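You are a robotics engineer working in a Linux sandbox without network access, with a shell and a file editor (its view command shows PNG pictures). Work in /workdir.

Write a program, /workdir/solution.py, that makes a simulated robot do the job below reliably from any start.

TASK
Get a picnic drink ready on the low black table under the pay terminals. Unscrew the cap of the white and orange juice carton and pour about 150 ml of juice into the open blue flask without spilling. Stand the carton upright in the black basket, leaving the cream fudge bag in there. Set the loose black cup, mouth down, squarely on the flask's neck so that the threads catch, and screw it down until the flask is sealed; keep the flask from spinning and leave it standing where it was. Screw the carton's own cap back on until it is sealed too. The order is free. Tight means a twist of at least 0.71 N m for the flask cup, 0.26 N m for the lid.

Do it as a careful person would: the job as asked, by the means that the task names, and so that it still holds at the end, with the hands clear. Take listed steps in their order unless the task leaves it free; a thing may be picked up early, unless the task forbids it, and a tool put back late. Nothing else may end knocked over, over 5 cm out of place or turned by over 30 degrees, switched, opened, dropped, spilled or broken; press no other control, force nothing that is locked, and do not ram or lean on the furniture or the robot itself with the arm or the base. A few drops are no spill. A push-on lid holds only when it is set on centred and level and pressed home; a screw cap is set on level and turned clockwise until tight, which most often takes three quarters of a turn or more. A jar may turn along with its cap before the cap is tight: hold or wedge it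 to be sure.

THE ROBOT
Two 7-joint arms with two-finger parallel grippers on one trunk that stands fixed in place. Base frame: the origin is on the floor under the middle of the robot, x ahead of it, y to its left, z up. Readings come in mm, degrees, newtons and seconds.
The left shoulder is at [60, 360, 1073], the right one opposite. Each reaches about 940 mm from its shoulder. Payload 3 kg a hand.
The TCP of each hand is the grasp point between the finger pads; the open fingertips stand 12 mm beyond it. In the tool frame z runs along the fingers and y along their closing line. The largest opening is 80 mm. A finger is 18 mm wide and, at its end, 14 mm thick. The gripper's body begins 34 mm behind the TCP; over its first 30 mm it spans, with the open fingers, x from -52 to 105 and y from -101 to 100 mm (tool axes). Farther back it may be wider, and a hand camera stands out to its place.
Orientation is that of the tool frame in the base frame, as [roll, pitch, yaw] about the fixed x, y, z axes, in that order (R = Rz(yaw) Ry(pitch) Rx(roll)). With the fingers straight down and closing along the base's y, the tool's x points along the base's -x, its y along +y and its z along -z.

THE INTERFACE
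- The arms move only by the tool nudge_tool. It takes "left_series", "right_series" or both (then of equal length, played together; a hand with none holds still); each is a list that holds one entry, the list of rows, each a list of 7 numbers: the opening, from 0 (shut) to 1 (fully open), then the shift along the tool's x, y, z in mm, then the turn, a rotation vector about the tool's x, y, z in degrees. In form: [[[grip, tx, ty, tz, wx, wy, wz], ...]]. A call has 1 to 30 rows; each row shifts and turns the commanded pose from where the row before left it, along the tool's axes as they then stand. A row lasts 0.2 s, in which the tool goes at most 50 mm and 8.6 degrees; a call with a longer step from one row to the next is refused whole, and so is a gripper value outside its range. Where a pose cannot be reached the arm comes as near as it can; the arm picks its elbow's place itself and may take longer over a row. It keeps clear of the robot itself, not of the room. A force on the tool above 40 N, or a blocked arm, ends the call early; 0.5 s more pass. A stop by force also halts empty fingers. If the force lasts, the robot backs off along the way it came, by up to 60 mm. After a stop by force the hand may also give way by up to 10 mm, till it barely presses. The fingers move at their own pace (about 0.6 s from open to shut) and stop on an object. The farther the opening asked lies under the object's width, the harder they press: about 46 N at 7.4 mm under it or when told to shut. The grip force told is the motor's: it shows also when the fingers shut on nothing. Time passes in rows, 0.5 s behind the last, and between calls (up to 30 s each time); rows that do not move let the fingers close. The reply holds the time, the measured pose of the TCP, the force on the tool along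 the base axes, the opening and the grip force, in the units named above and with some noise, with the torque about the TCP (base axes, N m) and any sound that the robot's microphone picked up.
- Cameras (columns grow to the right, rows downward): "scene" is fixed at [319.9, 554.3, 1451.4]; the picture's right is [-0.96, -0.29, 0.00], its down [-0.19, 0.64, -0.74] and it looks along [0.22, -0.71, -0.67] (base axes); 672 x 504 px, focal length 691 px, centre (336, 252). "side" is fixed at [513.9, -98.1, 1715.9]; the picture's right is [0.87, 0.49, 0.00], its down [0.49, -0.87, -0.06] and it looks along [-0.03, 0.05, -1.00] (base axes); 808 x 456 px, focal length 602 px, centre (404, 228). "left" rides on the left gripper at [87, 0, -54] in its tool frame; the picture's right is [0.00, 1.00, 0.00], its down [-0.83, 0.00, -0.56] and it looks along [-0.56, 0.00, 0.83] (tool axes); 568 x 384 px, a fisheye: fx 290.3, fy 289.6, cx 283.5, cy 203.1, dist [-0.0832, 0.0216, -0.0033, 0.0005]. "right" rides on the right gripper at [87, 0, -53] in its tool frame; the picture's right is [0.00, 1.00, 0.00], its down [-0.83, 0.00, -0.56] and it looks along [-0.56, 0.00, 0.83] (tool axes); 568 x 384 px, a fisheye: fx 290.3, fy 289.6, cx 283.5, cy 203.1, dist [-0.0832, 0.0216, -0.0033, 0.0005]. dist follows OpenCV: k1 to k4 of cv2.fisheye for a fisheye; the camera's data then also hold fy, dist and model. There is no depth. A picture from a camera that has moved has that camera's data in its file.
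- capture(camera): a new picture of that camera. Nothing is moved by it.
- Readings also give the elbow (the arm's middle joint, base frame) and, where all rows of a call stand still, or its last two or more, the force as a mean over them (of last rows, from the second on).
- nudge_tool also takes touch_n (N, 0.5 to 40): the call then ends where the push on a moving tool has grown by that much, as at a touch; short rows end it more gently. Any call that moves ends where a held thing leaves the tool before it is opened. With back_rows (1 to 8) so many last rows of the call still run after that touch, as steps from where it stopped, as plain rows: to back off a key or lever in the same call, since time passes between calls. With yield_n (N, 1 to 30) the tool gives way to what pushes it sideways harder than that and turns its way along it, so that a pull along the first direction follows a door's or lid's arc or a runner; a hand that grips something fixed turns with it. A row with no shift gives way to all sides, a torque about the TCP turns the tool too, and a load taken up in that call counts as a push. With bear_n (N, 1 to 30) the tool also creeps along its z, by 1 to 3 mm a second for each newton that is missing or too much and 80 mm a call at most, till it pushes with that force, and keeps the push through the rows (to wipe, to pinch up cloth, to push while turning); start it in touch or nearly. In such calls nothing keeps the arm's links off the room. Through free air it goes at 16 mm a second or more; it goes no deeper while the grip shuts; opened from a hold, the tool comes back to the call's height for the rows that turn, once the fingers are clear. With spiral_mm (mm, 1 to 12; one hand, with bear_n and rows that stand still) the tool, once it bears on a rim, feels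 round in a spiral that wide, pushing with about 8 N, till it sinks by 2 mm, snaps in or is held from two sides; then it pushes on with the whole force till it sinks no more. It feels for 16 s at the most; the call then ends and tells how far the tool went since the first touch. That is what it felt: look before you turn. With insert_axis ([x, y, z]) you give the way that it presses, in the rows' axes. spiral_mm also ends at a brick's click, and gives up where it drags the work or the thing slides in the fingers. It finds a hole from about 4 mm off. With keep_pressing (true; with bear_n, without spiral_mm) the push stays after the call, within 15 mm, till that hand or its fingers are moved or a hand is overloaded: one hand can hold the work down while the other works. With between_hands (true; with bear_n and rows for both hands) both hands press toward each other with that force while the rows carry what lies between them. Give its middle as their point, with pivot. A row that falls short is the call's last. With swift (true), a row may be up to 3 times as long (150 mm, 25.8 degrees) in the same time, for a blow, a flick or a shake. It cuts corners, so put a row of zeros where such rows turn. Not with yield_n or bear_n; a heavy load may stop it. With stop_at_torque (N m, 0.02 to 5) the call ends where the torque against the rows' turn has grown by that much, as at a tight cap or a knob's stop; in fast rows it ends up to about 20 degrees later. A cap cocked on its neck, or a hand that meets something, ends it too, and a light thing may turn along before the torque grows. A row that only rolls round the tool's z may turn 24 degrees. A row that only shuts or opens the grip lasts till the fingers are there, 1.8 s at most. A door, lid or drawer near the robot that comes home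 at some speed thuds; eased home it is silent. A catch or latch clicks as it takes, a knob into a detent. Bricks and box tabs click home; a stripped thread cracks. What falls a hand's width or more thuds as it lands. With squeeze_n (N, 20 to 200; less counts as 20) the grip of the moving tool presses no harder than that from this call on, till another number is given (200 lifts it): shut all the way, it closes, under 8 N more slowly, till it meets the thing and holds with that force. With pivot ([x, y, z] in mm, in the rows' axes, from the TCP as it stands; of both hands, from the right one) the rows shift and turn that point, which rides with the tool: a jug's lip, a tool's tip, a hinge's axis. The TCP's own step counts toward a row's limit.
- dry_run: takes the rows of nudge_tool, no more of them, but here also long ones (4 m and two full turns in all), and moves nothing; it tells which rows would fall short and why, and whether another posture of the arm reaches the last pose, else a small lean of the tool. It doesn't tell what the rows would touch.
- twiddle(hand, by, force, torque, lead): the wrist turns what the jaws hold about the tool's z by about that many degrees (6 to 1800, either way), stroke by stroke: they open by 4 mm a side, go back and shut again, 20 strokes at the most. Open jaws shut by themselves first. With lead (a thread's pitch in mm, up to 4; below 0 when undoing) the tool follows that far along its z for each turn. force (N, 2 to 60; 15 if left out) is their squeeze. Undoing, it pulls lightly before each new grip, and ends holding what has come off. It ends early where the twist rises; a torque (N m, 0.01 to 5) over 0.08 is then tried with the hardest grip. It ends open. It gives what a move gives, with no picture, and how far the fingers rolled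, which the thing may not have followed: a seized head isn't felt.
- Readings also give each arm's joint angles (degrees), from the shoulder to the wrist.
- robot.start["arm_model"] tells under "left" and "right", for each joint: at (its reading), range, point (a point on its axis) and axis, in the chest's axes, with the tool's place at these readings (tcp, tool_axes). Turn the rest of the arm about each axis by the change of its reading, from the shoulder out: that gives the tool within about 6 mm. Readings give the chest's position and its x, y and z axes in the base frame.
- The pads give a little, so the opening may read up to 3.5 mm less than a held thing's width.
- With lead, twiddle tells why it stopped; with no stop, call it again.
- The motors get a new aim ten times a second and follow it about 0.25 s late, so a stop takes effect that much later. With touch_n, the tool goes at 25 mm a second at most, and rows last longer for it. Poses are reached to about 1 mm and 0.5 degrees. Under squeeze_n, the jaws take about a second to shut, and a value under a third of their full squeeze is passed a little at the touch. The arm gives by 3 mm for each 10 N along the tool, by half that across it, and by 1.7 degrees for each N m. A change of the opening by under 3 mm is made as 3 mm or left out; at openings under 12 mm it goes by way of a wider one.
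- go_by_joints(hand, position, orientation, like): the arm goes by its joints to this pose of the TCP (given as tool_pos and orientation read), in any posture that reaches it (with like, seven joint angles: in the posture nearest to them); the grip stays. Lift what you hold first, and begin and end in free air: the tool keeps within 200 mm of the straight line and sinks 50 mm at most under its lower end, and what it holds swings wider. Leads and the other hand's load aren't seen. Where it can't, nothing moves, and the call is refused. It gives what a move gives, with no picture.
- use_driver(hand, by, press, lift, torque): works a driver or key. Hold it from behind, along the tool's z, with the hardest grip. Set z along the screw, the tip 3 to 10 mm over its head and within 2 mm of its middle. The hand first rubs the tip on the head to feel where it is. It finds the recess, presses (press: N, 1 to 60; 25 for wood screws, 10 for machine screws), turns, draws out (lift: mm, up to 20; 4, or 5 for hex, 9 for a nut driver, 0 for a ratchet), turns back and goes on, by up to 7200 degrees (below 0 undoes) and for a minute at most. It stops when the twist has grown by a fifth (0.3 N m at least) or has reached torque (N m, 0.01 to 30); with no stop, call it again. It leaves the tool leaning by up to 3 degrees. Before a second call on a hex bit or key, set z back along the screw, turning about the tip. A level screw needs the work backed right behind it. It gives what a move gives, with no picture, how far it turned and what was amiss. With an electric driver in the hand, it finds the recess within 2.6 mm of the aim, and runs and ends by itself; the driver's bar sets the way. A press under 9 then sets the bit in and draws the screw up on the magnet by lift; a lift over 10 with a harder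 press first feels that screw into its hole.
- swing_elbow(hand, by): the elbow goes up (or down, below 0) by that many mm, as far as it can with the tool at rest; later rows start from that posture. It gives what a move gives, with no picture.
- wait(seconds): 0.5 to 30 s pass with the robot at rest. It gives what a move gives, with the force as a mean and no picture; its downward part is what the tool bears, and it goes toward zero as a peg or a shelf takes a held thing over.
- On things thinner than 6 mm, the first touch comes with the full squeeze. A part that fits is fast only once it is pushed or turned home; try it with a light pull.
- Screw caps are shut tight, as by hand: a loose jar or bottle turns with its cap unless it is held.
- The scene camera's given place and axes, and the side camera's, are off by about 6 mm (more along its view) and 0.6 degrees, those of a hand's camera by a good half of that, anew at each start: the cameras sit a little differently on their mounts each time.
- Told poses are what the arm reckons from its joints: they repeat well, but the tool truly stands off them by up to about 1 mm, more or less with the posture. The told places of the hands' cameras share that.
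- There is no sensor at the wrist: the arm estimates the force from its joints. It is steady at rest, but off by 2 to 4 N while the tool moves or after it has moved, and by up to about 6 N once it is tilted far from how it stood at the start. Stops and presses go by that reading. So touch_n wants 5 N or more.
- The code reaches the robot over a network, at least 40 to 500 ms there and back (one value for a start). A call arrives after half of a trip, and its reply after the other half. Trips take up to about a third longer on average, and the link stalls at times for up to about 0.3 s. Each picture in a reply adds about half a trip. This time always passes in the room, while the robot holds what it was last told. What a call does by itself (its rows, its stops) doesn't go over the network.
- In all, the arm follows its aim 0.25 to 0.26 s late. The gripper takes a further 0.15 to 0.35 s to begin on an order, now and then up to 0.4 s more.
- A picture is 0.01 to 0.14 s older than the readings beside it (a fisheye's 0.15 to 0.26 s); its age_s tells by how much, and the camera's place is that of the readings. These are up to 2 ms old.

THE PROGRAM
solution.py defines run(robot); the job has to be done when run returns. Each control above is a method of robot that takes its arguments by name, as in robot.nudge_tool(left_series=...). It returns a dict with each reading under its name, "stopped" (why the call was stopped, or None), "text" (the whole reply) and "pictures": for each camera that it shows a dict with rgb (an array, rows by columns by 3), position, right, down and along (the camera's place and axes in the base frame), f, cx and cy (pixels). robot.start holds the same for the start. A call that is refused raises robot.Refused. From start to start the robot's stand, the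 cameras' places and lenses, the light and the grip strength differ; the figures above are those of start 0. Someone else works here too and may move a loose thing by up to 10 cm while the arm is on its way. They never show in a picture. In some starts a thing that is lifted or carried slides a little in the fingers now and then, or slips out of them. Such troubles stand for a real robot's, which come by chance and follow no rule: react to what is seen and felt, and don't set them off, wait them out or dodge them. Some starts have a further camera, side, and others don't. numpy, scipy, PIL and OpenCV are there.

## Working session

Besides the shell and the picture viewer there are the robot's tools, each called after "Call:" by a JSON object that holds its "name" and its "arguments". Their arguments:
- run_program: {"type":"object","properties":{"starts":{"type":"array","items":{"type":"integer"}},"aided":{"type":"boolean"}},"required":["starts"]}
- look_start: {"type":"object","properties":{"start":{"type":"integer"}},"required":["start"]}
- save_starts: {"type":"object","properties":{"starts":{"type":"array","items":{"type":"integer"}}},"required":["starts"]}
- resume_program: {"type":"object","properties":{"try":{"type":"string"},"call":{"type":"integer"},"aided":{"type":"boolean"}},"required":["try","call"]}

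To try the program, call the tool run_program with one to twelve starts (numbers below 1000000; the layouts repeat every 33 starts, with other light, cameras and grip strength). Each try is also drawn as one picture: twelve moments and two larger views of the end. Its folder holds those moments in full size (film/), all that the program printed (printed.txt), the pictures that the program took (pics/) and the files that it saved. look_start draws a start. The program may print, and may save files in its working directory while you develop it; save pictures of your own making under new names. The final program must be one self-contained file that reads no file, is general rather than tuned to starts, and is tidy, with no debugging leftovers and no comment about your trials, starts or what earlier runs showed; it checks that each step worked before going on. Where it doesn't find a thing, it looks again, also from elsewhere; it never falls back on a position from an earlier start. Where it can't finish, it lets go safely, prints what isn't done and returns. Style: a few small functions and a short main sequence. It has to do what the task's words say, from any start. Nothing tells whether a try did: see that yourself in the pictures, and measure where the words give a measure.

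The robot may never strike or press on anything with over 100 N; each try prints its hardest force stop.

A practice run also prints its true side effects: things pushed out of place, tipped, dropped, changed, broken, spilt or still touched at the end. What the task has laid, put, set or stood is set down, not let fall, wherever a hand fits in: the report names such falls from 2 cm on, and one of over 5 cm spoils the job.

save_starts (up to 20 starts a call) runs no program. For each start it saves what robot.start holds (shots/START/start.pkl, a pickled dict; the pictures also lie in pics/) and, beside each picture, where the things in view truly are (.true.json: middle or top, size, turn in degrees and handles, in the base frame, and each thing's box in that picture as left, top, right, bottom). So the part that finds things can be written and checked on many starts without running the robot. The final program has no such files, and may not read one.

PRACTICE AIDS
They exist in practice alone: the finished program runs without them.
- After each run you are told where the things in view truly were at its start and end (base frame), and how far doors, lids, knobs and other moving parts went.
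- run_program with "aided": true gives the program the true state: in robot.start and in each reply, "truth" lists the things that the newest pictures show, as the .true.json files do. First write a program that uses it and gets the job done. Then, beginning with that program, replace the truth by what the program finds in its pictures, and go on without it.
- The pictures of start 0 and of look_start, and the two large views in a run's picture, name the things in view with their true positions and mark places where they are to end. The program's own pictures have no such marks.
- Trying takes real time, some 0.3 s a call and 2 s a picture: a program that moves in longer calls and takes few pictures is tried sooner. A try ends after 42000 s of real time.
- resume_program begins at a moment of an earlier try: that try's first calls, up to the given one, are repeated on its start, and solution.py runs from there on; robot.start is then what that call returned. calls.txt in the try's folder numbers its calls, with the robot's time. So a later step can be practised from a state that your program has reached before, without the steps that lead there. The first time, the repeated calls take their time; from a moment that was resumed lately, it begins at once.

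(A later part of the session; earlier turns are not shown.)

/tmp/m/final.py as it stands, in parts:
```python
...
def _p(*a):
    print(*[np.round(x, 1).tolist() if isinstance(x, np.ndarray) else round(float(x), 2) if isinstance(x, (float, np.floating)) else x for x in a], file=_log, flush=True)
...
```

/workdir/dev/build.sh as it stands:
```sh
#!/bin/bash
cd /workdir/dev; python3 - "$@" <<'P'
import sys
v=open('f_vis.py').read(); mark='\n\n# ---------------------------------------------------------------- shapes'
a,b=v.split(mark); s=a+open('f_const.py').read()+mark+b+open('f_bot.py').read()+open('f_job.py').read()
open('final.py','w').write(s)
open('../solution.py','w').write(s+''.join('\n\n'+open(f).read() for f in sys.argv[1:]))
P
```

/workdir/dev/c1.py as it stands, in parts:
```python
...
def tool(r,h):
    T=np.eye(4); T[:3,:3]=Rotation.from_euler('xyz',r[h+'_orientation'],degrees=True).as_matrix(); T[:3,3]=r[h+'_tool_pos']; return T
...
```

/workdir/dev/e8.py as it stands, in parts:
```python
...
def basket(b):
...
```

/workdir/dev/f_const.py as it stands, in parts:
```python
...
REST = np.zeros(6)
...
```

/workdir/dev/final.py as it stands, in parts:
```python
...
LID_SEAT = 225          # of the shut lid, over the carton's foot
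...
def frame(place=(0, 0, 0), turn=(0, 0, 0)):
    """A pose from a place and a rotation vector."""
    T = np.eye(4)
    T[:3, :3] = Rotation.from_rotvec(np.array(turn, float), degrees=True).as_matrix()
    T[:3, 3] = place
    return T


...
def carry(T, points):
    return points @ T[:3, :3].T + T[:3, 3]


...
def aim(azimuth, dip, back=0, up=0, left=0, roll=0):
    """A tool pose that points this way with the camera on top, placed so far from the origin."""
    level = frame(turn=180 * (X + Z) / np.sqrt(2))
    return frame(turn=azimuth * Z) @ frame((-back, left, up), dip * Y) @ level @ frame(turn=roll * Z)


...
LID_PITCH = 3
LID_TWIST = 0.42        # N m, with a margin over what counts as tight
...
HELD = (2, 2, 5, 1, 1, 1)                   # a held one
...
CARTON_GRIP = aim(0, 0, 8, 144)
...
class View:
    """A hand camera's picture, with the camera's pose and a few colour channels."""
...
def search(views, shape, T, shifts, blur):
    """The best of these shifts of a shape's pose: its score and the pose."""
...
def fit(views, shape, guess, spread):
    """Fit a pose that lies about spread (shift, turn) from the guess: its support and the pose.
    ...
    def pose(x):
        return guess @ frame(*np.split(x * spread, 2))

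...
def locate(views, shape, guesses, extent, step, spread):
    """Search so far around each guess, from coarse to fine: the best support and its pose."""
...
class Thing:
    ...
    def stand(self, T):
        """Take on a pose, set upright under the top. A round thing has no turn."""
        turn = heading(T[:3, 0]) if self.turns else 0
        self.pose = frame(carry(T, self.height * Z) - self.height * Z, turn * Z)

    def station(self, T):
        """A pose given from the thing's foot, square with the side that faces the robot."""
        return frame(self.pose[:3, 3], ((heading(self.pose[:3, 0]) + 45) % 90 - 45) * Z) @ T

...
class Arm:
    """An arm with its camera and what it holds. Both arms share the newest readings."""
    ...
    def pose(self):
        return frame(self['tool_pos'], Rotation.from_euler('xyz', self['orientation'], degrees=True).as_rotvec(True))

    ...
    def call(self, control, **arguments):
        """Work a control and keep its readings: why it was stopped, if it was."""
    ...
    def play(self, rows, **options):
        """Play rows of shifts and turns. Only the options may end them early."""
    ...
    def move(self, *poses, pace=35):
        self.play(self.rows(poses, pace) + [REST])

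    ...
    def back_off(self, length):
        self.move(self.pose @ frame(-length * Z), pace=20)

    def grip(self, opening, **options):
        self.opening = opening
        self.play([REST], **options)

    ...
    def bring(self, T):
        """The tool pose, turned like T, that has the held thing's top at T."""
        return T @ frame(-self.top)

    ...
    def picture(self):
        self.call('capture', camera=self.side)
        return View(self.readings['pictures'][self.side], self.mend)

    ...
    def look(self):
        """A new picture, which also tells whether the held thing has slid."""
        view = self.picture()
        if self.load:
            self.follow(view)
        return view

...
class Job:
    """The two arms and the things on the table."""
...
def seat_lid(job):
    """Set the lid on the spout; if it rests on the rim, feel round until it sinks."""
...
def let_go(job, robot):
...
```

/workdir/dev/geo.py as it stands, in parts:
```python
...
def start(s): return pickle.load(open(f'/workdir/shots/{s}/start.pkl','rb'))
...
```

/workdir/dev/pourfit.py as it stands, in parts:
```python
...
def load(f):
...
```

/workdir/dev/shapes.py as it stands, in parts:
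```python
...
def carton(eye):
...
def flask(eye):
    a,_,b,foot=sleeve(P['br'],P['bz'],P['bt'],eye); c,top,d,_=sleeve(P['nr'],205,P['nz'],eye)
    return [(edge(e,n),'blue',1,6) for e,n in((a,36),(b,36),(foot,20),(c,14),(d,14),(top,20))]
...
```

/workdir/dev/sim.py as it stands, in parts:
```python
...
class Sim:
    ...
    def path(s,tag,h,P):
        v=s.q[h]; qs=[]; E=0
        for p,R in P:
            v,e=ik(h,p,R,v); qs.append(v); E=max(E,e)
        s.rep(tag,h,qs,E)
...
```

View /workdir/dev/lid237.png

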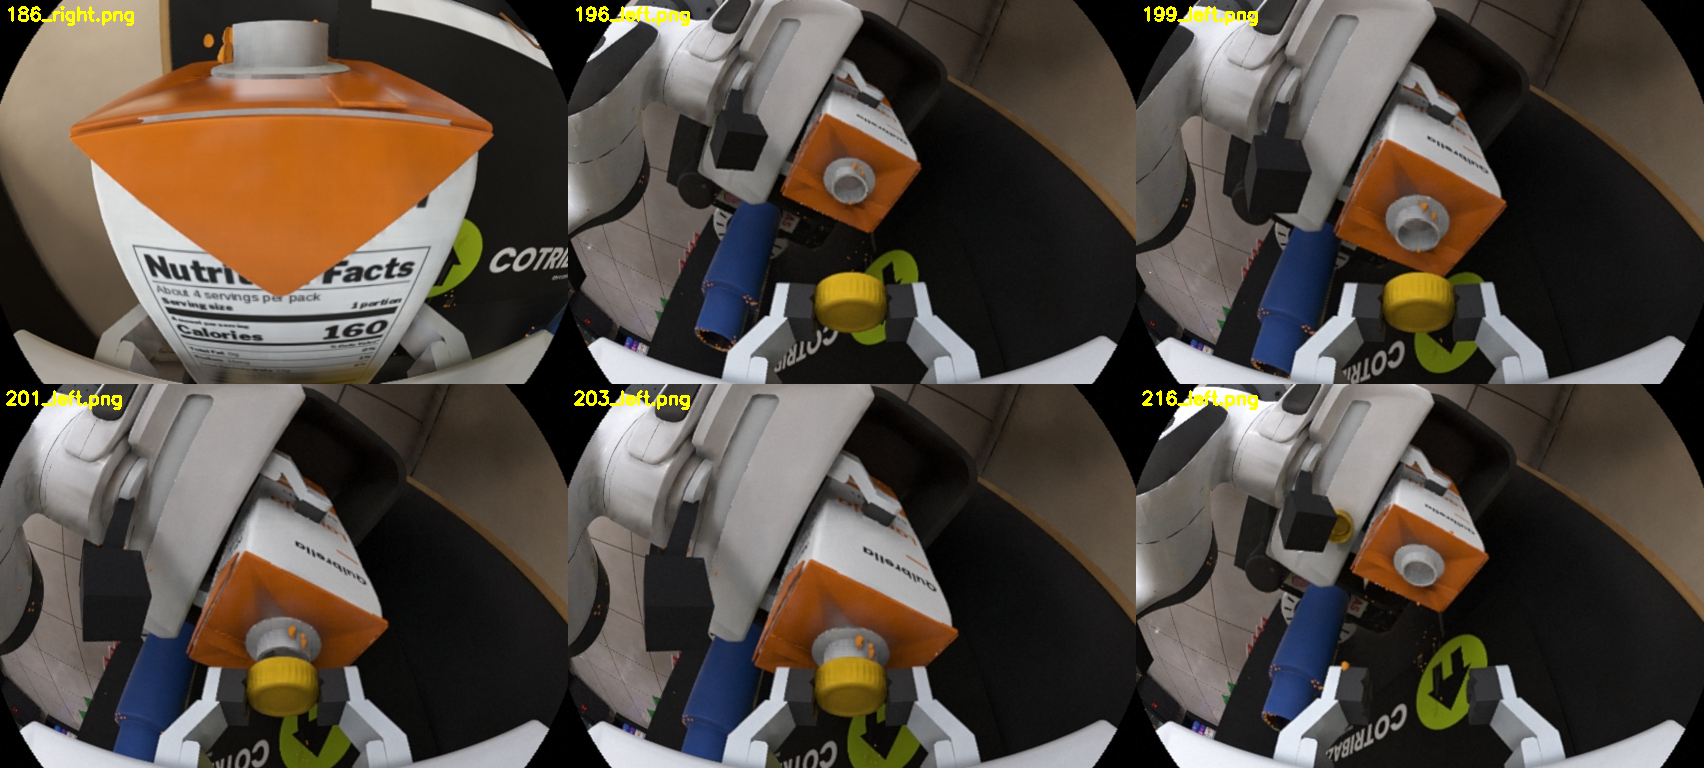

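```bash
cd /workdir; python3 - <<'P'
import re,glob
for f in sorted(glob.glob('runs/028_*/log.txt')):
    L=open(f).read().split('== STEP close_carton')[1].split('== STEP')[0].splitlines()
    print(f[14:17], [l.split('foot')[1][:24] for l in L if 'spout_shape' in l][-2], [l.split('support')[1][:36] for l in L if 'lid_shape' in l][-1:])
    idx=[i for i,l in enumerate(L) if 'bear_n' in l]
    prev=[l for l in L[:idx[0]] if l.startswith('#')][-1]
    for l in [prev]+L[idx[0]:]:
        if l is prev or 'bear_n' in l or 'twiddle' in l:
            m=re.search(r'-> (\[.*?\]).*gw (\S+).*F (\[.*?\])',l); print('   ', 'spiral' if 'spiral' in l else 'bear' if 'bear' in l else l.split()[4], *m.groups(), l.split('STOP')[1][:150] if 'STOP' in l and f[14:17] in('213','214') else '')
P
grep -A1 "spiral_mm" runs/028_start213/log.txt | cut -c1-900;  grep -A1 "'by': 540" runs/028_start214/log.txt | tail -1 | cut -c1-900
```

```text
212  [694.0, 73.2, 560.4] ya [' 0.83 foot [695.6, 72.7, 784.9] yaw ']
    capture [694.6, 72.7, 809.7] 25.9 [0.7, -0.4, -1.7] 
    bear [694.9, 72.3, 801.9] 25.9 [-1.1, -0.4, 5.9] 
    twiddle [694.7, 73.3, 798.6] 41.3 [1.6, -1.1, -1.4] 
213  [702.5, 26.9, 559.0] ya [' 0.86 foot [702.4, 26.7, 784.0] yaw ']
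    capture [702.8, 25.9, 805.6] 26.2 [-1.6, 0.7, -0.5] 
    bear [703.1, 25.7, 803.9] 26.2 [-1.9, 0.0, 6.1] 
    spiral [703.1, 28.2, 799.3] 25.9 [-1.6, -2.9, 7.8] 
    twiddle [703.4, 27.3, 797.2] 40.9 [-1.2, 1.4, -0.7]  the twist at the wrist rose to the torque asked for
214  [701.1, 122.8, 557.7] y [' 0.95 foot [700.6, 124.9, 785.4] yaw']
    capture [701.7, 122.4, 803.4] 26.4 [-0.2, -0.9, -0.9] 
    bear [702.1, 122.0, 803.2] 26.4 [0.1, 0.3, 3.9] 
    spiral [703.0, 126.9, 799.0] 26.4 [-6.7, -4.8, 9.4] 
    twiddle [701.2, 125.4, 795.5] 41.2 [-1.0, -0.4, 1.0]  the twist at the wrist rose to the torque asked for
215  [695.1, 75.7, 559.6] ya [' 0.98 foot [694.9, 75.2, 784.3] yaw ']
    capture [695.0, 75.9, 807.9] 26.2 [1.2, -0.1, -1.0] 
    bear [695.8, 75.7, 800.1] 26.2 [-2.7, 0.6, 6.9] 
    twiddle [694.9, 75.3, 797.6] 41.3 [-0.2, -0.6, 0.0] 
216  [698.4, 24.9, 560.3] ya [' 0.79 foot [701.1, 24.9, 785.6] yaw ']
    capture [699.0, 26.0, 807.5] 25.9 [1.4, -0.2, -1.0] 
    bear [698.6, 25.3, 800.4] 25.9 [-1.0, 0.6, 5.7] 
    twiddle [699.1, 25.1, 798.5] 41.1 [1.2, -0.4, 0.4] 
217  [694.6, 120.4, 559.2] y [' 0.69 foot [694.9, 122.1, 784.9] yaw']
    capture [693.8, 121.5, 809.4] 25.8 [0.9, -0.2, 2.0] 
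    bear [694.1, 121.6, 802.3] 25.8 [-0.6, 0.5, 5.5] 
    twiddle [693.8, 120.6, 800.4] 40.4 [0.6, 0.2, 0.2] 
218  [694.0, 69.7, 557.2] ya [' 0.76 foot [696.8, 70.5, 785.5] yaw ']
    capture [695.0, 71.6, 804.6] 26.2 [-1.2, -1.3, 1.4] 
    bear [695.4, 71.2, 804.1] 26.2 [-1.5, -0.3, 6.2] 
    spiral [695.7, 73.5, 799.5] 26.2 [-2.8, -3.9, 8.2] 
    twiddle [695.7, 72.4, 797.1] 41.4 [-0.5, -1.2, -0.5] 
219  [699.0, 24.7, 559.3] ya [' 0.91 foot [699.2, 25.1, 784.7] yaw ']
    capture [699.4, 24.2, 806.3] 26.2 [-0.7, 0.8, 0.6] 
    bear [700.6, 23.8, 799.6] 26.2 [-2.7, 1.1, 5.9] 
    twiddle [700.3, 25.0, 797.7] 41.3 [0.8, 0.4, -0.7] 
220  [698.2, 118.3, 559.5] y [' 0.89 foot [700.8, 119.3, 784.3] yaw']
    capture [698.3, 119.3, 809.8] 25.9 [-0.5, 0.7, 0.2] 
    bear [697.9, 119.7, 801.9] 25.9 [-0.9, 1.1, 6.5] 
    twiddle [697.7, 119.0, 798.8] 41.0 [0.0, -0.3, 1.5] 
221  [693.4, 72.1, 558.4] ya [' 0.82 foot [697.4, 74.2, 786.1] yaw ']
    capture [693.9, 73.0, 808.7] 25.8 [-1.2, 1.5, 0.8] 
    bear [694.3, 73.1, 807.0] 25.8 [-1.7, 1.9, 5.8] 
    spiral [692.9, 75.3, 802.5] 25.8 [0.8, 0.2, 6.6] 
    twiddle [692.6, 74.1, 799.4] 41.1 [0.9, 2.3, -1.0] 
222  [694.4, 119.4, 558.1] y [' 0.93 foot [695.1, 120.3, 784.3] yaw']
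    capture [694.9, 119.2, 805.4] 26.3 [-1.5, -0.1, 0.8] 
    bear [694.5, 119.3, 799.1] 26.3 [-3.1, 1.3, 4.9] 
    twiddle [694.5, 119.6, 797.1] 41.1 [-1.6, 1.1, -0.3] 
223  [700.1, 70.9, 558.8] ya [' 0.97 foot [699.2, 72.5, 784.5] yaw ']
    capture [700.4, 70.9, 805.7] 26.1 [-0.5, 1.1, -0.9] 
    bear [700.6, 70.9, 804.2] 26.1 [-1.8, 1.8, 5.9] 
    spiral [699.8, 74.4, 800.1] 26.1 [0.9, -2.0, 6.1] 
    twiddle [700.0, 73.2, 797.9] 41.3 [0.3, 1.0, -1.2] 
#174 t=276.8 w=5754 l nudge_tool {'left_series': 5, 'bear_n': 8, 'spiral_mm': 3} -> [703.1, 28.2, 799.3] tilt 89.7 gw 25.9 gf 61.1 F [-1.6, -2.9, 7.8] Mz -0.2 0.27 
   TEXT  ... 15.7, 78.1, -110.9, 64.9, -19.0] | right_elbow: [264.9, -106.2, 1077.9] | left joints allow a turn about the tool's z of: [190.0, -180.0] | the left tool went since the first touch: [-0.2, 2.5, -4.6] | chest position: [-0.2, 0.0, 1073.0] | chest axes: [[1.0, 0.0, 0.0002], [0.0, 1.0, 0.0], [-0.0002, 0.0, 1.0]]
   TEXT  ... 7 | right_joint angles: [54.8, 86.7, -12.1, 53.1, -103.1, 64.9, -34.8] | right_elbow: [259.0, -107.9, 1011.0] | chest position: [-0.2, -0.2, 1072.9] | chest axes: [[1.0, 0.0, 0.0], [0.0, 1.0, 0.0], [0.0, 0.0, 1.0]] | fingers rolled: 265.0 | strokes: 5 | stopped: the twist at the wrist rose to the torque asked for
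```

```bash
cd /workdir; ls runs/030_start237/film; python3 - <<'P'
import cv2,glob,os,numpy as np
fs=[f'runs/030_start247/pics/{n}.png' for n in ('232_right','259_right')]+sorted(glob.glob('runs/028_start220/c178_right.png'))
ims=[]
for f in fs:
    im=cv2.imread(f)[:200]; cv2.putText(im,f[10:18]+os.path.basename(f),(5,190),0,.6,(255,0,0),2); ims.append(im)
cv2.imwrite('dev/lid247.png',np.hstack(ims))
P
```

```text
00_0s.png
01_27s.png
02_72s.png
03_89s.png
04_106s.png
05_125s.png
06_157s.png
07_188s.png
08_221s.png
09_263s.png
10_333s.png
11_408s.png
```

View /workdir/dev/lid247.png

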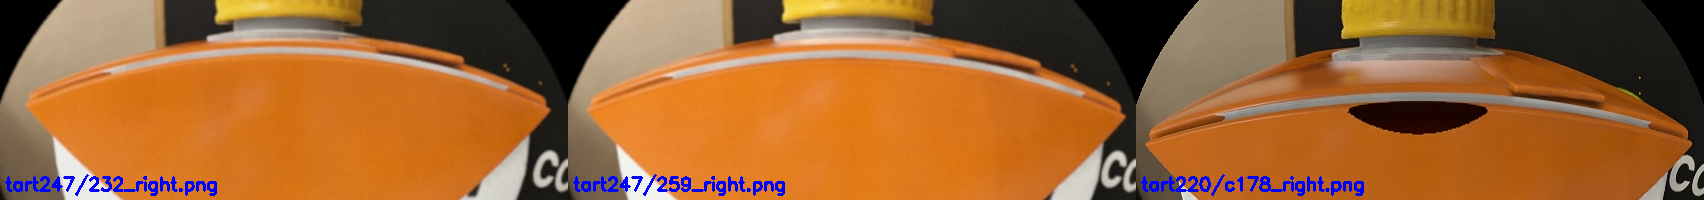

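```bash
cd /workdir; grep -h -A1 "'by': 540" runs/028_start*/log.txt | grep -o "fingers rolled.*\|Mz [-0-9. ]*" | cut -c1-40 | paste - - ; ls runs/030_start237/pics | head -8; cat runs/030_start237/pics/000_left.json; grep -n "known\|mend" dev/*.py | grep -v "^dev/f\|^dev/x_\|e9_" | head -5 | cut -c1-220
```

```text
Mz 0.02 0.0 	fingers rolled: 251.0 | strokes: 5 | sto
Mz 0.06 0.14 	fingers rolled: 277.0 | strokes: 4 | sto
Mz -0.02 -0.18 	fingers rolled: 265.0 | strokes: 5 | sto
Mz 0.1 0.11 	fingers rolled: 276.0 | strokes: 4 | sto
Mz -0.08 -0.21 	fingers rolled: 277.0 | strokes: 4 | sto
Mz 0.04 -0.25 	fingers rolled: 276.0 | strokes: 4 | sto
Mz -0.01 -0.28 	fingers rolled: 266.0 | strokes: 4 | sto
Mz -0.24 -0.33 	fingers rolled: 286.0 | strokes: 4 | sto
Mz -0.13 -0.17 	fingers rolled: 266.0 | strokes: 5 | sto
Mz 0.06 0.48 	fingers rolled: 250.0 | strokes: 5 | sto
Mz -0.22 0.68 	fingers rolled: 277.0 | strokes: 4 | sto
Mz -0.19 0.02 	fingers rolled: 344.0 | strokes: 5 | sto
000_left.json
000_left.png
000_right.json
000_right.png
000_scene.json
000_scene.png
000_side.json
000_side.png
{"position": [407.6, 151.5, 1140.7], "right": [0.0005, 1.0, -0.0002], "down": [0.8272, -0.0003, 0.5619], "along": [0.5619, -0.0004, -0.8272], "f": 290.3, "cx": 283.5, "cy": 203.1, "fy": 289.6, "dist": [-0.0832, 0.0216, -0.0033, 0.0005], "model": "fisheye", "age_s": 0.166}dev/bundle.py:7:    d=geo.start(st); m=mends(st); S=shots(f'011_start{st}')
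dev/bundle.py:57:D=np.array([unframe(inv(M[st,h])@mends(st)[h]) for st,h in cams]); print('finger-only error',D[0::2].mean(0),D[1::2].mean(0),D.std(0))
dev/data.py:6:def mends(st):
dev/ds.py:8:    known={}
dev/ds.py:12:            if 'centre' in t: known[t['name']]=t
```

Call:
{"name": "save_starts", "arguments": {"starts": [237,247]}}

```text
shots/237: start.pkl, pics/000_scene.true.json, pics/000_right.true.json, pics/000_left.true.json, pics/000_side.true.json
shots/247: start.pkl, pics/000_scene.true.json, pics/000_right.true.json, pics/000_left.true.json, pics/000_side.true.json
```

```bash
cd /workdir/dev; cp final.py old/final_030.py; cat > mkres.py <<'P'
import sys,pickle,numpy as np,final as S
st=pickle.load(open('/workdir/shots/237/start.pkl','rb'))
class R: start=st
j=S.Job(R)
known={a.side:(a.mend.tolist(),a.eye.tolist()) for a in (j.left,j.right)}
open('x_237.py','w').write(f'''def setup(robot):
    known = {known}
    def init(self, robot, side, readings):
        self.robot, self.side, self.readings, self.opening, self.load = robot, side, readings, 0, None
        self.mend, self.eye = map(np.array, known[side])
    Arm.__init__ = init; job = Job(robot); left, right = job.left, job.right
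    job.flask.pose, job.basket.pose = frame((619, -195, 555)), frame((693, 6, 555), 75.7 * Z)
    job.cup.pose = frame((517, -150, 555)); job.lid.pose = frame((570, 80, 780))
    right.load, right.grasp = job.carton, inv(CARTON_GRIP)
    job.carton.stand(right.pose @ right.grasp)
    left.load, left.grasp = job.lid, inv(aim(120, 90, up=12))
    return job
''')
print(j.left.eye,j.right.eye)
P
python3 -W ignore mkres.py
cat > x_resume.py <<'P'
def run(robot):
    job = setup(robot); left, right = job.left, job.right
    _p('START', right['tool_pos'], right['grip_width'], right['grip_force'], left['grip_width'], left['grip_force'])
    seat_lid(job)
    left.look(); right.look()
    left.load = None
    print(left.call('twiddle', hand='left', by=540, force=20, torque=LID_TWIST, lead=LID_PITCH))
    left.picture(); right.picture()
P
./build.sh x_log.py x_237.py x_resume.py
```

```text
[ 89.11726901   0.09394637 -57.12812717] [ 82.94517748   0.54313177 -55.70451653]
```

Call:
{"name": "resume_program", "arguments": {"try": "030_start237", "call": 165, "aided": true}}

```text
start 237: the program ran to its end; ended at 330 s after 16 calls; force stops 0; side effects: open juice is still touched; picture: runs/032_start237/film.png
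truly, at the start (base frame, mm): juice carton middle [570.0, 80.0, 672.0], turned 180.0 degrees; vacuum flask middle [619.0, -195.0, 682.0], turned 180.0 degrees; black plastic basket top [693.0, 6.0, 558.0], turned -101.0 degrees; left terminal finish key middle [616.0, -261.0, 1010.0], slid to -0.0 (shut 0.0, open 3.0); left terminal remove key middle [625.0, -233.0, 1010.0], slid to -0.0 (shut 0.0, open 3.0); left terminal cancel key middle [634.0, -206.0, 1010.0], slid to -0.0 (shut 0.0, open 3.0); right terminal cancel key middle [531.0, -519.0, 1010.0], slid to -0.0 (shut 0.0, open 3.0); right terminal remove key middle [521.0, -547.0, 1010.0], slid to -0.0 (shut 0.0, open 3.0); lid middle [570.0, 80.0, 787.0], turned 180.0 degrees; right terminal finish key middle [512.0, -574.0, 1010.0], slid to -0.0 (shut 0.0, open 3.0)
truly, at the end (base frame, mm): juice carton middle [699.0, 26.0, 676.0], turned 170.0 degrees; vacuum flask middle [619.0, -195.0, 682.0], turned 180.0 degrees; black plastic basket top [693.0, 6.0, 558.0], turned -101.0 degrees; lid middle [699.0, 26.0, 791.0], turned 84.0 degrees; black plastic basket middle [693.0, 6.0, 598.0], turned -105.0 degrees; fudge bag middle [681.0, -71.0, 604.0], turned -99.0 degrees; laminated offer sheet middle [612.0, -45.0, 555.0], turned -101.0 degrees; flask cup middle [517.0, -150.0, 589.0], turned 180.0 degrees; left terminal cancel key middle [634.0, -206.0, 1010.0], slid to -0.0 (shut 0.0, open 3.0); left terminal remove key middle [625.0, -233.0, 1010.0], slid to -0.0 (shut 0.0, open 3.0); left terminal finish key middle [616.0, -261.0, 1010.0], slid to -0.0 (shut 0.0, open 3.0); crumpled carrier bag middle [587.0, 75.0, 346.0], its own corners [[485.0, 152.0, 269.0], [452.0, 36.0, 272.0], [743.0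, -9.0, 352.0], [748.0, 95.0, 364.0]], 61% lying open
truly, parts that move: left terminal finish key slides from 0 (shut) to 3 (open) mm: -0 at the start, -0 to -0 on the way, -0 at the end; left terminal remove key slides from 0 (shut) to 3 (open) mm: -0 at the start, -0 to -0 on the way, -0 at the end; left terminal cancel key slides from 0 (shut) to 3 (open) mm: -0 at the start, -0 to -0 on the way, -0 at the end; right terminal cancel key slides from 0 (shut) to 3 (open) mm: -0 at the start, -0 to -0 on the way, -0 at the end; right terminal remove key slides from 0 (shut) to 3 (open) mm: -0 at the start, -0 to -0 on the way, -0 at the end; right terminal finish key slides from 0 (shut) to 3 (open) mm: -0 at the start, -0 to -0 on the way, -0 at the end
the twist at the wrist rose to the torque asked for
```

```bash
cd /workdir; cat > dev/sl.sh <<'P'
#!/bin/bash
python3 - "$1" <<'Q'
import re,sys
for l in open(f'/workdir/runs/{sys.argv[1]}/log.txt'):
    l=l.rstrip()
    if l.startswith('#'):
        if 'capture' in l: continue
        m=re.search(r'(#\d+) t=(\S+) w=\S+ (.) (\w+) (\{.*\}) -> (\[.*?\]).*gw (\S+) gf (\S+) F (\[.*?\]) Mz (\S+ \S+)(.*)',l); g=list(m.groups())
        g[4]=re.sub(r"'|left_series|right_series|hand: left","",g[4].replace("'",""))[:50]; g[3]=g[3][:3]; g[-1]=g[-1][:70]; print(*g)
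    elif l.strip().startswith('T '): print('     T',*[p[:62] for p in l.split('; ') if 'lid' in p or 'carton' in p])
    elif 'TEXT' in l: print('     ',*re.findall(r'went since.*?\]|fingers rolled.*?strokes: \d+',l))
    elif 'locate' in l:
        if ' 1 support' in l: print(l[:95])
    else: print(l[:160])
Q
P
chmod +x dev/sl.sh; dev/sl.sh 032_start237
```

```text
START [692.5, 26.5, 702.9] 64.2 25.8 26.1 57.9
#1 274.6 l go_ {, position: [700.0, 25.0, 881.0], orientation: [1 [700.7, 24.9, 880.9] 26.1 58.2 [0.6, 1.4, 0.1] 0.22 0.56 
#2 275.7 l nud {: 2} [699.7, 25.5, 880.9] 26.1 58.3 [1.8, 0.7, -0.2] 0.18 0.54 
     T       T juice carton [698.0, 26.0, 676.0] yaw 170.0 tilt 0 z [ lid [700.0, 25.0, 875.0] yaw -8.0 tilt 0 z [869.0, 880.0]
   locate spout_shape 1 support 0.77 foot [698.1, 24.8, 557.3] yaw -10.15 z [0.1, -0.1, 100.0] 
#4 277.7 l nud {: 3} [698.4, 24.3, 837.3] 26.1 57.5 [1.0, 0.9, -0.6] 0.14 0.49 
     T       T juice carton [698.0, 26.0, 676.0] yaw 170.0 tilt 0 z [ lid [698.0, 24.0, 831.0] yaw -8.0 tilt 1 z [826.0, 837.0]
   locate spout_shape 1 support 0.73 foot [698.2, 24.2, 558.0] yaw -10.46 z [0.1, 0.0, 100.0] m
#6 279.5 l nud {: 2} [698.6, 24.9, 810.2] 26.1 58.0 [1.6, 1.7, 1.4] 0.04 0.5 
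     T       T juice carton [698.0, 26.0, 676.0] yaw 170.0 tilt 0 z [ lid [699.0, 25.0, 804.0] yaw -8.0 tilt 0 z [798.0, 810.0]
#8 280.9 l nud {: 2} [698.8, 24.8, 805.9] 26.1 58.3 [0.4, 1.0, 2.3] 0.01 0.47 
     T       T juice carton [698.0, 26.0, 676.0] yaw 170.0 tilt 0 z [ lid [699.0, 25.0, 800.0] yaw -9.0 tilt 0 z [794.0, 805.0]
#10 283.5 l nud {: 8, bear_n: 6} [698.7, 24.6, 804.2] 26.1 57.6 [-0.2, 1.0, 5.2] 0.02 0.49 
#11 300.6 l nud {: 5, bear_n: 8, spiral_mm: 3} [699.2, 27.2, 799.8] 26.1 57.6 [-1.2, -1.7, 7.3] -0.04 0.45 
      went since the first touch: [0.2, 2.7, -4.3]
     T       T juice carton [699.0, 26.0, 676.0] yaw 170.0 tilt 0 z [ lid [699.0, 27.0, 794.0] yaw -12.0 tilt 0 z [788.0, 799.0]
     T       T juice carton [699.0, 26.0, 676.0] yaw 170.0 tilt 0 z [ lid [699.0, 27.0, 794.0] yaw -12.0 tilt 0 z [788.0, 799.0]
#14 329.2 l twi {, by: 540, force: 20, torque: 0.42, lead: 3} [698.5, 25.1, 797.4] 41.1 0.0 [1.5, 2.2, 0.4] -0.01 0.41  STOP the twist at the wrist rose to the torque asked for
      fingers rolled: 277.0 | strokes: 4
     T       T juice carton [699.0, 26.0, 676.0] yaw 170.0 tilt 0 z [ lid [699.0, 26.0, 791.0] yaw 84.0 tilt 0 z [785.0, 796.0]
     T       T juice carton [699.0, 26.0, 676.0] yaw 170.0 tilt 0 z [ lid [699.0, 26.0, 791.0] yaw 84.0 tilt 0 z [785.0, 796.0]
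```

```bash
cd /workdir/dev; cat > x_resume.py <<'P'
def run(robot):
    job = setup(robot); left, right = job.left, job.right
    global sight_top
    old = sight_top
    def sight_top(job, shape):
        old(job, shape); job.carton.pose[1, 3] -= 1.5
    seat_lid(job)
    left.look()
    left.load = None
    for _ in range(2):
        stop = left.call('twiddle', hand='left', by=540, force=20, torque=LID_TWIST, lead=LID_PITCH); print(stop)
        left.picture()
        if 'torque' in stop: break
P
./build.sh x_log.py x_237.py x_resume.py
```

```text
(no output)
```

Call:
{"name": "resume_program", "arguments": {"try": "030_start237", "call": 165, "aided": true}}

```text
start 237: the program ran to its end; ended at 341 s after 14 calls; force stops 0; side effects: open juice is still touched; picture: runs/033_start237/film.png
truly, at the start (base frame, mm): juice carton middle [570.0, 80.0, 672.0], turned 180.0 degrees; vacuum flask middle [619.0, -195.0, 682.0], turned 180.0 degrees; black plastic basket top [693.0, 6.0, 558.0], turned -101.0 degrees; left terminal finish key middle [616.0, -261.0, 1010.0], slid to -0.0 (shut 0.0, open 3.0); left terminal remove key middle [625.0, -233.0, 1010.0], slid to -0.0 (shut 0.0, open 3.0); left terminal cancel key middle [634.0, -206.0, 1010.0], slid to -0.0 (shut 0.0, open 3.0); right terminal cancel key middle [531.0, -519.0, 1010.0], slid to -0.0 (shut 0.0, open 3.0); right terminal remove key middle [521.0, -547.0, 1010.0], slid to -0.0 (shut 0.0, open 3.0); lid middle [570.0, 80.0, 787.0], turned 180.0 degrees; right terminal finish key middle [512.0, -574.0, 1010.0], slid to -0.0 (shut 0.0, open 3.0)
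truly, at the end (base frame, mm): juice carton middle [697.0, 26.0, 676.0], turned 170.0 degrees; vacuum flask middle [619.0, -195.0, 682.0], turned 180.0 degrees; black plastic basket top [693.0, 6.0, 558.0], turned -101.0 degrees; lid middle [697.0, 26.0, 791.0], turned 78.0 degrees; black plastic basket middle [693.0, 6.0, 598.0], turned -105.0 degrees; fudge bag middle [681.0, -71.0, 604.0], turned -99.0 degrees; laminated offer sheet middle [612.0, -45.0, 555.0], turned -101.0 degrees; flask cup middle [517.0, -150.0, 589.0], turned 180.0 degrees; left terminal cancel key middle [634.0, -206.0, 1010.0], slid to -0.0 (shut 0.0, open 3.0); left terminal remove key middle [625.0, -233.0, 1010.0], slid to -0.0 (shut 0.0, open 3.0); left terminal finish key middle [616.0, -261.0, 1010.0], slid to -0.0 (shut 0.0, open 3.0); crumpled carrier bag middle [587.0, 75.0, 346.0], its own corners [[485.0, 152.0, 269.0], [452.0, 36.0, 272.0], [743.0, -9.0, 352.0], [748.0, 95.0, 364.0]], 61% lying open
truly, parts that move: left terminal finish key slides from 0 (shut) to 3 (open) mm: -0 at the start, -0 to -0 on the way, -0 at the end; left terminal remove key slides from 0 (shut) to 3 (open) mm: -0 at the start, -0 to -0 on the way, -0 at the end; left terminal cancel key slides from 0 (shut) to 3 (open) mm: -0 at the start, -0 to -0 on the way, -0 at the end; right terminal cancel key slides from 0 (shut) to 3 (open) mm: -0 at the start, -0 to -0 on the way, -0 at the end; right terminal remove key slides from 0 (shut) to 3 (open) mm: -0 at the start, -0 to -0 on the way, -0 at the end; right terminal finish key slides from 0 (shut) to 3 (open) mm: -0 at the start, -0 to -0 on the way, -0 at the end
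the twist at the wrist rose to the torque asked for
```

```bash
cd /workdir; dev/sl.sh $(ls runs | tail -1) | tail -14
```

```text
#4 277.8 l nud {: 3} [698.2, 24.9, 837.4] 26.1 58.1 [1.1, 0.9, 0.2] 0.22 0.58 
     T       T juice carton [699.0, 26.0, 676.0] yaw 170.0 tilt 0 z [ lid [698.0, 25.0, 831.0] yaw -8.0 tilt 0 z [825.0, 837.0]
   locate spout_shape 1 support 0.72 foot [698.3, 24.6, 557.8] yaw -10.54 z [0.1, 0.0, 100.0] m
#6 279.7 l nud {: 2} [698.9, 24.4, 810.1] 26.1 58.0 [1.4, 1.7, 1.4] -0.09 0.52 
     T       T juice carton [698.0, 26.0, 676.0] yaw 170.0 tilt 0 z [ lid [699.0, 24.0, 804.0] yaw -9.0 tilt 1 z [799.0, 810.0]
#8 281.1 l nud {: 2} [698.5, 23.4, 804.5] 26.1 58.3 [1.2, -0.1, 1.5] -0.02 0.46 
     T       T juice carton [698.0, 26.0, 676.0] yaw 170.0 tilt 0 z [ lid [699.0, 23.0, 799.0] yaw -9.0 tilt 1 z [793.0, 804.0]
#10 283.7 l nud {: 8, bear_n: 6} [698.9, 22.7, 804.2] 26.1 58.1 [1.4, 0.5, 6.3] 0.04 0.43 
#11 300.5 l nud {: 5, bear_n: 8, spiral_mm: 3} [697.7, 24.7, 804.2] 26.1 58.1 [1.3, -1.7, 7.7] -0.08 0.52 
      went since the first touch: [-1.2, 1.8, 0.1]
     T       T juice carton [698.0, 27.0, 676.0] yaw 170.0 tilt 0 z [ lid [698.0, 25.0, 798.0] yaw -9.0 tilt 0 z [793.0, 804.0]
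#13 341.1 l twi {, by: 540, force: 20, torque: 0.42, lead: 3} [697.0, 27.1, 797.8] 41.1 0.0 [1.3, 1.7, 0.3] 0.01 0.43  STOP the twist at the wrist rose to the torque asked for
      fingers rolled: 386.0 | strokes: 5
     T       T juice carton [697.0, 26.0, 676.0] yaw 170.0 tilt 0 z [ lid [697.0, 26.0, 791.0] yaw 78.0 tilt 0 z [785.0, 796.0]
```

```bash
cd /workdir/dev; cat > x_resume.py <<'P'
def run(robot):
    job = setup(robot); left, right = job.left, job.right
    sight_top(job, spout_shape)
    def over(gap, off=(0, 0, 0)): return frame(off) @ left.bring(job.carton.station(aim(120, 90, up=job.carton.height + job.lid.height + gap)))
    def h(): return round((left.pose @ left.grasp)[2, 3] - job.carton.pose[2, 3], 1)
    for off, r in (((0, -1.5, 0), 5), ((0, -3, 0), 5), ((3, 1, 0), 5), ((-3, 1, 0), 5), ((0, 5, 0), 5), ((0, -3, 0), 7), ((0, 1, 0), 5), ((0, -1, 0), 5)):
        for gap in (8, 3):
            left.move(over(gap, off), pace=5); left.look()
        left.play([REST] * 8, bear_n=6); a = h(); p = left.pose[:3, 3]
        if a > 231.5: left.play([REST] * 5, bear_n=8, spiral_mm=r)
        b = h(); left.look()
        print(off, r, a, b, h(), (left.pose[:3, 3] - p).round(1), left['contact_force'], [(t['centre'], t['tilt']) for t in left.readings['truth'] if t['name'] in ('lid', 'juice carton')])
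        if off != (0, -1, 0): left.move(frame(12 * Z) @ left.pose, pace=3)
    left.load = None
    for tq in (0.42, 0.6, 0.8, 1.0, 1.4):
        stop = left.call('twiddle', hand='left', by=540 if tq < .5 else 120, force=20, torque=tq, lead=LID_PITCH); t = left.readings['text']
        left.picture()
        print(tq, stop, 'heard' in t and t.split('heard')[1][:40], left.readings.get('fingers rolled'), [(t['centre'], t['yaw']) for t in left.readings['truth'] if t['name'] in ('lid', 'juice carton')])
        if 'torque' not in stop: break
P
./build.sh x_log.py x_237.py x_resume.py
```

```text
(no output)
```

Call:
{"name": "resume_program", "arguments": {"try": "030_start237", "call": 165, "aided": true}}

```text
start 237: the program ran to its end; ended at 493 s after 71 calls; force stops 0; side effects: open juice is still touched; picture: runs/034_start237/film.png
truly, at the start (base frame, mm): juice carton middle [570.0, 80.0, 672.0], turned 180.0 degrees; vacuum flask middle [619.0, -195.0, 682.0], turned 180.0 degrees; black plastic basket top [693.0, 6.0, 558.0], turned -101.0 degrees; left terminal finish key middle [616.0, -261.0, 1010.0], slid to -0.0 (shut 0.0, open 3.0); left terminal remove key middle [625.0, -233.0, 1010.0], slid to -0.0 (shut 0.0, open 3.0); left terminal cancel key middle [634.0, -206.0, 1010.0], slid to -0.0 (shut 0.0, open 3.0); right terminal cancel key middle [531.0, -519.0, 1010.0], slid to -0.0 (shut 0.0, open 3.0); right terminal remove key middle [521.0, -547.0, 1010.0], slid to -0.0 (shut 0.0, open 3.0); lid middle [570.0, 80.0, 787.0], turned 180.0 degrees; right terminal finish key middle [512.0, -574.0, 1010.0], slid to -0.0 (shut 0.0, open 3.0)
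truly, at the end (base frame, mm): juice carton middle [698.0, 26.0, 676.0], turned 170.0 degrees; vacuum flask middle [619.0, -195.0, 682.0], turned 180.0 degrees; black plastic basket top [693.0, 6.0, 558.0], turned -101.0 degrees; lid middle [699.0, 25.0, 791.0], turned 77.0 degrees; black plastic basket middle [693.0, 6.0, 598.0], turned -105.0 degrees; fudge bag middle [681.0, -71.0, 604.0], turned -99.0 degrees; laminated offer sheet middle [612.0, -45.0, 555.0], turned -101.0 degrees; flask cup middle [517.0, -150.0, 589.0], turned 180.0 degrees; left terminal cancel key middle [634.0, -206.0, 1010.0], slid to -0.0 (shut 0.0, open 3.0); left terminal remove key middle [625.0, -233.0, 1010.0], slid to -0.0 (shut 0.0, open 3.0); left terminal finish key middle [616.0, -261.0, 1010.0], slid to -0.0 (shut 0.0, open 3.0); crumpled carrier bag middle [587.0, 75.0, 346.0], its own corners [[485.0, 152.0, 269.0], [452.0, 36.0, 272.0], [743.0, -9.0, 352.0], [748.0, 95.0, 364.0]], 61% lying open
truly, parts that move: left terminal finish key slides from 0 (shut) to 3 (open) mm: -0 at the start, -0 to -0 on the way, -0 at the end; left terminal remove key slides from 0 (shut) to 3 (open) mm: -0 at the start, -0 to -0 on the way, -0 at the end; left terminal cancel key slides from 0 (shut) to 3 (open) mm: -0 at the start, -0 to -0 on the way, -0 at the end; right terminal cancel key slides from 0 (shut) to 3 (open) mm: -0 at the start, -0 to -0 on the way, -0 at the end; right terminal remove key slides from 0 (shut) to 3 (open) mm: -0 at the start, -0 to -0 on the way, -0 at the end; right terminal finish key slides from 0 (shut) to 3 (open) mm: -0 at the start, -0 to -0 on the way, -0 at the end
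(0, -1.5, 0) 5 235.3 230.8 231.1 [-0.6  0.3 -4.5] [2.4 6.6 8.3] [([698.0, 25.0, 676.0], 1), ([699.0, 23.0, 794.0], 1)]
(0, -3, 0) 5 235.1 230.8 231.3 [-1.4  6.4 -4.3] [ 1.3 -3.4  8.5] [([698.0, 27.0, 676.0], 0), ([698.0, 27.0, 794.0], 0)]
(3, 1, 0) 5 236.5 236.0 235.4 [-7.3 -5.1 -0.5] [ 6.  -1.9  7.8] [([697.0, 27.0, 676.0], 1), ([695.0, 21.0, 798.0], 1)]
(-3, 1, 0) 5 231.1 231.1 231.1 [0. 0. 0.] [0.8 1.6 5. ] [([699.0, 26.0, 676.0], 1), ([697.0, 26.0, 794.0], 1)]
(0, 5, 0) 5 236.4 231.1 231.2 [-2.4 -4.5 -5.3] [0.9 1.6 2. ] [([698.0, 26.0, 676.0], 1), ([697.0, 26.0, 794.0], 1)]
(0, -3, 0) 7 235.9 231.2 231.3 [-0.5  4.9 -4.7] [-3.4  1.3  6.6] [([699.0, 25.0, 676.0], 0), ([699.0, 26.0, 794.0], 0)]
(0, 1, 0) 5 236.0 231.5 231.6 [ 0.8  5.6 -4.5] [-4.3 -7.1 11.5] [([699.0, 27.0, 677.0], 1), ([700.0, 29.0, 794.0], 1)]
(0, -1, 0) 5 236.2 231.4 231.6 [-1.   7.5 -4.8] [-1.7 -5.7  9.9] [([698.0, 28.0, 676.0], 1), ([699.0, 30.0, 794.0], 1)]
0.42 the twist at the wrist rose to the torque asked for False 250.0 [([698.0, 26.0, 676.0], 170.0), ([698.0, 26.0, 791.0], 77.0)]
0.6  False 120.0 [([698.0, 26.0, 676.0], 170.0), ([699.0, 25.0, 791.0], 77.0)]
```

```bash
cd /workdir/dev; cat > l7.py <<'P'
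import pickle,json,cv2,numpy as np
from final import *
class R: start=pickle.load(open('/workdir/shots/247/start.pkl','rb'))
j=Job(R); r=j.right
tool2cam=inv(r.pose)@View(R.start['pictures']['right'],r.mend).pose
for n in ('232','259'):
    p=json.load(open(f'/workdir/runs/030_start247/pics/{n}_right.json')); p['rgb']=cv2.imread(f'/workdir/runs/030_start247/pics/{n}_right.png')[...,::-1]
    v=View(p,r.mend); tool=v.pose@inv(tool2cam)
    held=tool@inv(CARTON_GRIP)
    for k in range(3):
        s,T=fit([v],carton_shape,held,HELD); held=frame(carry(T,233*Z)-carry(held,233*Z))@held
        shut=held@frame(LID_SEAT*Z)
        s2,T2=locate([v], lid_shape, [shut], (3, 3, 6), 1.5, (1, 1, 3, 0.3, 0.3, 1))
        print(n,tool[:3,3].round(1),round(s,2),held[:3,3].round(1),'lid',round(s2,2),(T2-shut)[:3,3].round(1))
P
python3 -W ignore l7.py; grep -h "lid_shape" ../runs/028_start*/log.txt | wc -l; awk '/STEP stand_carton/{f=1} /STEP set_cup/{f=0} f' ../runs/028_start220/log.txt | grep " r nudge" | cut -c1-150
cat > x_resume.py <<'P'
def run(robot):
    job = setup(robot); left, right = job.left, job.right
    global sight_top
    old = sight_top
    def sight_top(job, shape):
        old(job, shape); job.carton.pose[1, 3] -= 3
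    seat_lid(job)
    left.look()
    left.load = None
    for _ in range(2):
        stop = left.call('twiddle', hand='left', by=540, force=20, torque=LID_TWIST, lead=LID_PITCH); print(stop)
        left.picture()
        if 'torque' in stop: break
    left.grip(42); left.back_off(90)
    let_go(job, robot)
P
./build.sh x_log.py x_237.py x_resume.py
```

```text
232 [689.3 127.5 703.2] 0.45 [697.6 125.8 560.2] lid 0.42 [1.6 0.6 2. ]
232 [689.3 127.5 703.2] 0.54 [697.7 126.1 560.5] lid 0.53 [4.6 0.5 1.9]
232 [689.3 127.5 703.2] 0.52 [697.7 126.1 560.4] lid 0.56 [4.6 0.5 1.9]
259 [689.3 127.7 703.6] 0.42 [698.4 126.4 558.7] lid 0.45 [-1.1 -0.1  4. ]
259 [689.3 127.7 703.6] 0.42 [698.4 126.4 558.7] lid 0.45 [-1.1 -0.1  4. ]
259 [689.3 127.7 703.6] 0.42 [698.4 126.4 558.7] lid 0.42 [-1.1 -0.   4.1]
13
#157 t=249.2 w=5430 r nudge_tool {'right_series': 6} -> [688.2, 123.6, 848.2] tilt 0.2 gw 65.5 gf 27.4 F [-2.9, -2.5, -3.6] Mz 0.02 0.11 
#159 t=256.1 w=5457 r nudge_tool {'right_series': 30, 'touch_n': 6} -> [689.1, 123.3, 795.0] tilt 0.3 gw 65.5 gf 27.2 F [-0.6, -1.8, -1.9] Mz 0.01 0.0
#160 t=262.8 w=5483 r nudge_tool {'right_series': 30, 'touch_n': 6} -> [689.2, 122.4, 740.1] tilt 0.3 gw 65.5 gf 27.9 F [-1.3, -2.2, -2.7] Mz 0.02 0.3
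#161 t=267.4 w=5499 r nudge_tool {'right_series': 22, 'touch_n': 6} -> [688.5, 122.6, 709.6] tilt 0.2 gw 65.5 gf 27.2 F [-0.8, -3.3, -2.0] Mz 0.02 0.1
#162 t=268.5 w=5502 r nudge_tool {'right_series': 1} -> [688.7, 122.8, 709.8] tilt 0.6 gw 79.9 gf 0.0 F [-1.6, -2.9, 0.7] Mz 0.02 0.18 
#163 t=269.6 w=5505 r nudge_tool {'right_series': 2} -> [690.5, 121.1, 703.2] tilt 0.2 gw 79.9 gf 0.1 F [-2.5, -2.4, -0.9] Mz 0.01 0.38 
#164 t=271.6 w=5512 r nudge_tool {'right_series': 1, 'squeeze_n': 28} -> [690.4, 121.2, 703.4] tilt 0.1 gw 66.0 gf 27.2 F [-1.1, -1.3, -0.7] Mz 0.02 0
#179 t=323.4 w=5703 r nudge_tool {'right_series': 1} -> [690.6, 121.2, 703.1] tilt 0.2 gw 79.7 gf 0.2 F [-0.8, -1.4, -0.9] Mz -0.1 -0.07 
#180 t=325.1 w=5705 r nudge_tool {'right_series': 5} -> [631.7, 131.7, 718.5] tilt 0.2 gw 79.7 gf 0.0 F [-1.1, -2.9, 0.2] Mz -0.07 0.1 
```

Call:
{"name": "resume_program", "arguments": {"try": "030_start237", "call": 165, "aided": true}}

```text
start 237: the program ran to its end; ended at 352 s after 21 calls; force stops 0; side effects: none; picture: runs/035_start237/film.png
truly, at the start (base frame, mm): juice carton middle [570.0, 80.0, 672.0], turned 180.0 degrees; vacuum flask middle [619.0, -195.0, 682.0], turned 180.0 degrees; black plastic basket top [693.0, 6.0, 558.0], turned -101.0 degrees; left terminal finish key middle [616.0, -261.0, 1010.0], slid to -0.0 (shut 0.0, open 3.0); left terminal remove key middle [625.0, -233.0, 1010.0], slid to -0.0 (shut 0.0, open 3.0); left terminal cancel key middle [634.0, -206.0, 1010.0], slid to -0.0 (shut 0.0, open 3.0); right terminal cancel key middle [531.0, -519.0, 1010.0], slid to -0.0 (shut 0.0, open 3.0); right terminal remove key middle [521.0, -547.0, 1010.0], slid to -0.0 (shut 0.0, open 3.0);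 lid middle [570.0, 80.0, 787.0], turned 180.0 degrees; right terminal finish key middle [512.0, -574.0, 1010.0], slid to -0.0 (shut 0.0, open 3.0)
truly, at the end (base frame, mm): juice carton middle [698.0, 26.0, 676.0], turned 170.0 degrees; vacuum flask middle [619.0, -195.0, 682.0], turned 180.0 degrees; black plastic basket top [693.0, 6.0, 558.0], turned -101.0 degrees; lid middle [698.0, 26.0, 791.0], turned -25.0 degrees; black plastic basket middle [693.0, 6.0, 598.0], turned -105.0 degrees; fudge bag middle [681.0, -71.0, 604.0], turned -99.0 degrees; laminated offer sheet middle [612.0, -45.0, 555.0], turned -101.0 degrees; flask cup middle [517.0, -150.0, 589.0], turned 180.0 degrees; left terminal cancel key middle [634.0, -206.0, 1010.0], slid to -0.0 (shut 0.0, open 3.0); left terminal remove key middle [625.0, -233.0, 1010.0], slid to -0.0 (shut 0.0, open 3.0); left terminal finish key middle [616.0, -261.0, 1010.0], slid to -0.0 (shut 0.0, open 3.0); crumpled carrier bag middle [587.0, 75.0, 346.0], its own corners [[485.0, 152.0, 269.0], [452.0, 36.0, 272.0], [743.0, -9.0, 352.0], [748.0, 95.0, 364.0]], 61% lying open
truly, parts that move: left terminal finish key slides from 0 (shut) to 3 (open) mm: -0 at the start, -0 to -0 on the way, -0 at the end; left terminal remove key slides from 0 (shut) to 3 (open) mm: -0 at the start, -0 to -0 on the way, -0 at the end; left terminal cancel key slides from 0 (shut) to 3 (open) mm: -0 at the start, -0 to -0 on the way, -0 at the end; right terminal cancel key slides from 0 (shut) to 3 (open) mm: -0 at the start, -0 to -0 on the way, -0 at the end; right terminal remove key slides from 0 (shut) to 3 (open) mm: -0 at the start, -0 to -0 on the way, -0 at the end; right terminal finish key slides from 0 (shut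) to 3 (open) mm: -0 at the start, -0 to -0 on the way, -0 at the end
the twist at the wrist rose to the torque asked for
```

```bash
cd /workdir; dev/sl.sh $(ls runs | tail -1) | tail -n +13
```

```text
#11 300.8 l nud {: 5, bear_n: 8, spiral_mm: 3} [699.6, 24.2, 804.2] 26.1 57.8 [-2.1, -2.7, 7.4] 0.03 0.48 
      went since the first touch: [0.0, 3.1, -0.1]
     T       T juice carton [698.0, 26.0, 676.0] yaw 170.0 tilt 0 z [ lid [700.0, 24.0, 798.0] yaw -10.0 tilt 0 z [792.0, 804.0]
#13 341.5 l twi {, by: 540, force: 20, torque: 0.42, lead: 3} [699.4, 26.2, 796.8] 41.1 0.0 [1.0, 0.3, 0.5] -0.01 0.56  STOP the twist at the wrist rose to the torque asked for
      fingers rolled: 406.0 | strokes: 5
     T       T juice carton [698.0, 26.0, 676.0] yaw 170.0 tilt 0 z [ lid [699.0, 26.0, 791.0] yaw -25.0 tilt 0 z [785.0, 796.0]
#15 342.6 l nud {: 1} [699.4, 26.2, 796.8] 41.1 0.1 [1.0, 0.3, 0.5] -0.01 0.57 
#16 344.5 l nud {: 6} [699.9, 26.2, 886.9] 41.1 0.0 [1.1, 1.5, -0.3] 0.15 0.55 
#17 346.0 r nud {: 6, touch_n: 6} [691.5, 27.1, 702.9] 64.2 25.1 [0.4, -2.6, 1.4] 0.13 0.5  STOP stopped in row 4 (right hand): the force on the tool changed by 
     
#18 347.1 r nud {: 1} [691.6, 26.8, 702.8] 80.0 0.0 [1.0, -2.4, 1.4] 0.13 0.42 
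#19 348.8 r nud {: 5} [633.1, 38.1, 702.6] 80.0 0.1 [0.8, -2.5, 0.7] 0.12 0.5 
#20 350.1 l nud {: 1} [699.8, 26.1, 886.8] 80.0 0.1 [0.6, 1.3, 0.0] 0.13 0.49 
#21 351.8 l nud {: 5} [700.1, 26.2, 947.1] 80.0 0.0 [0.5, 0.8, -1.4] 0.01 0.48 
```

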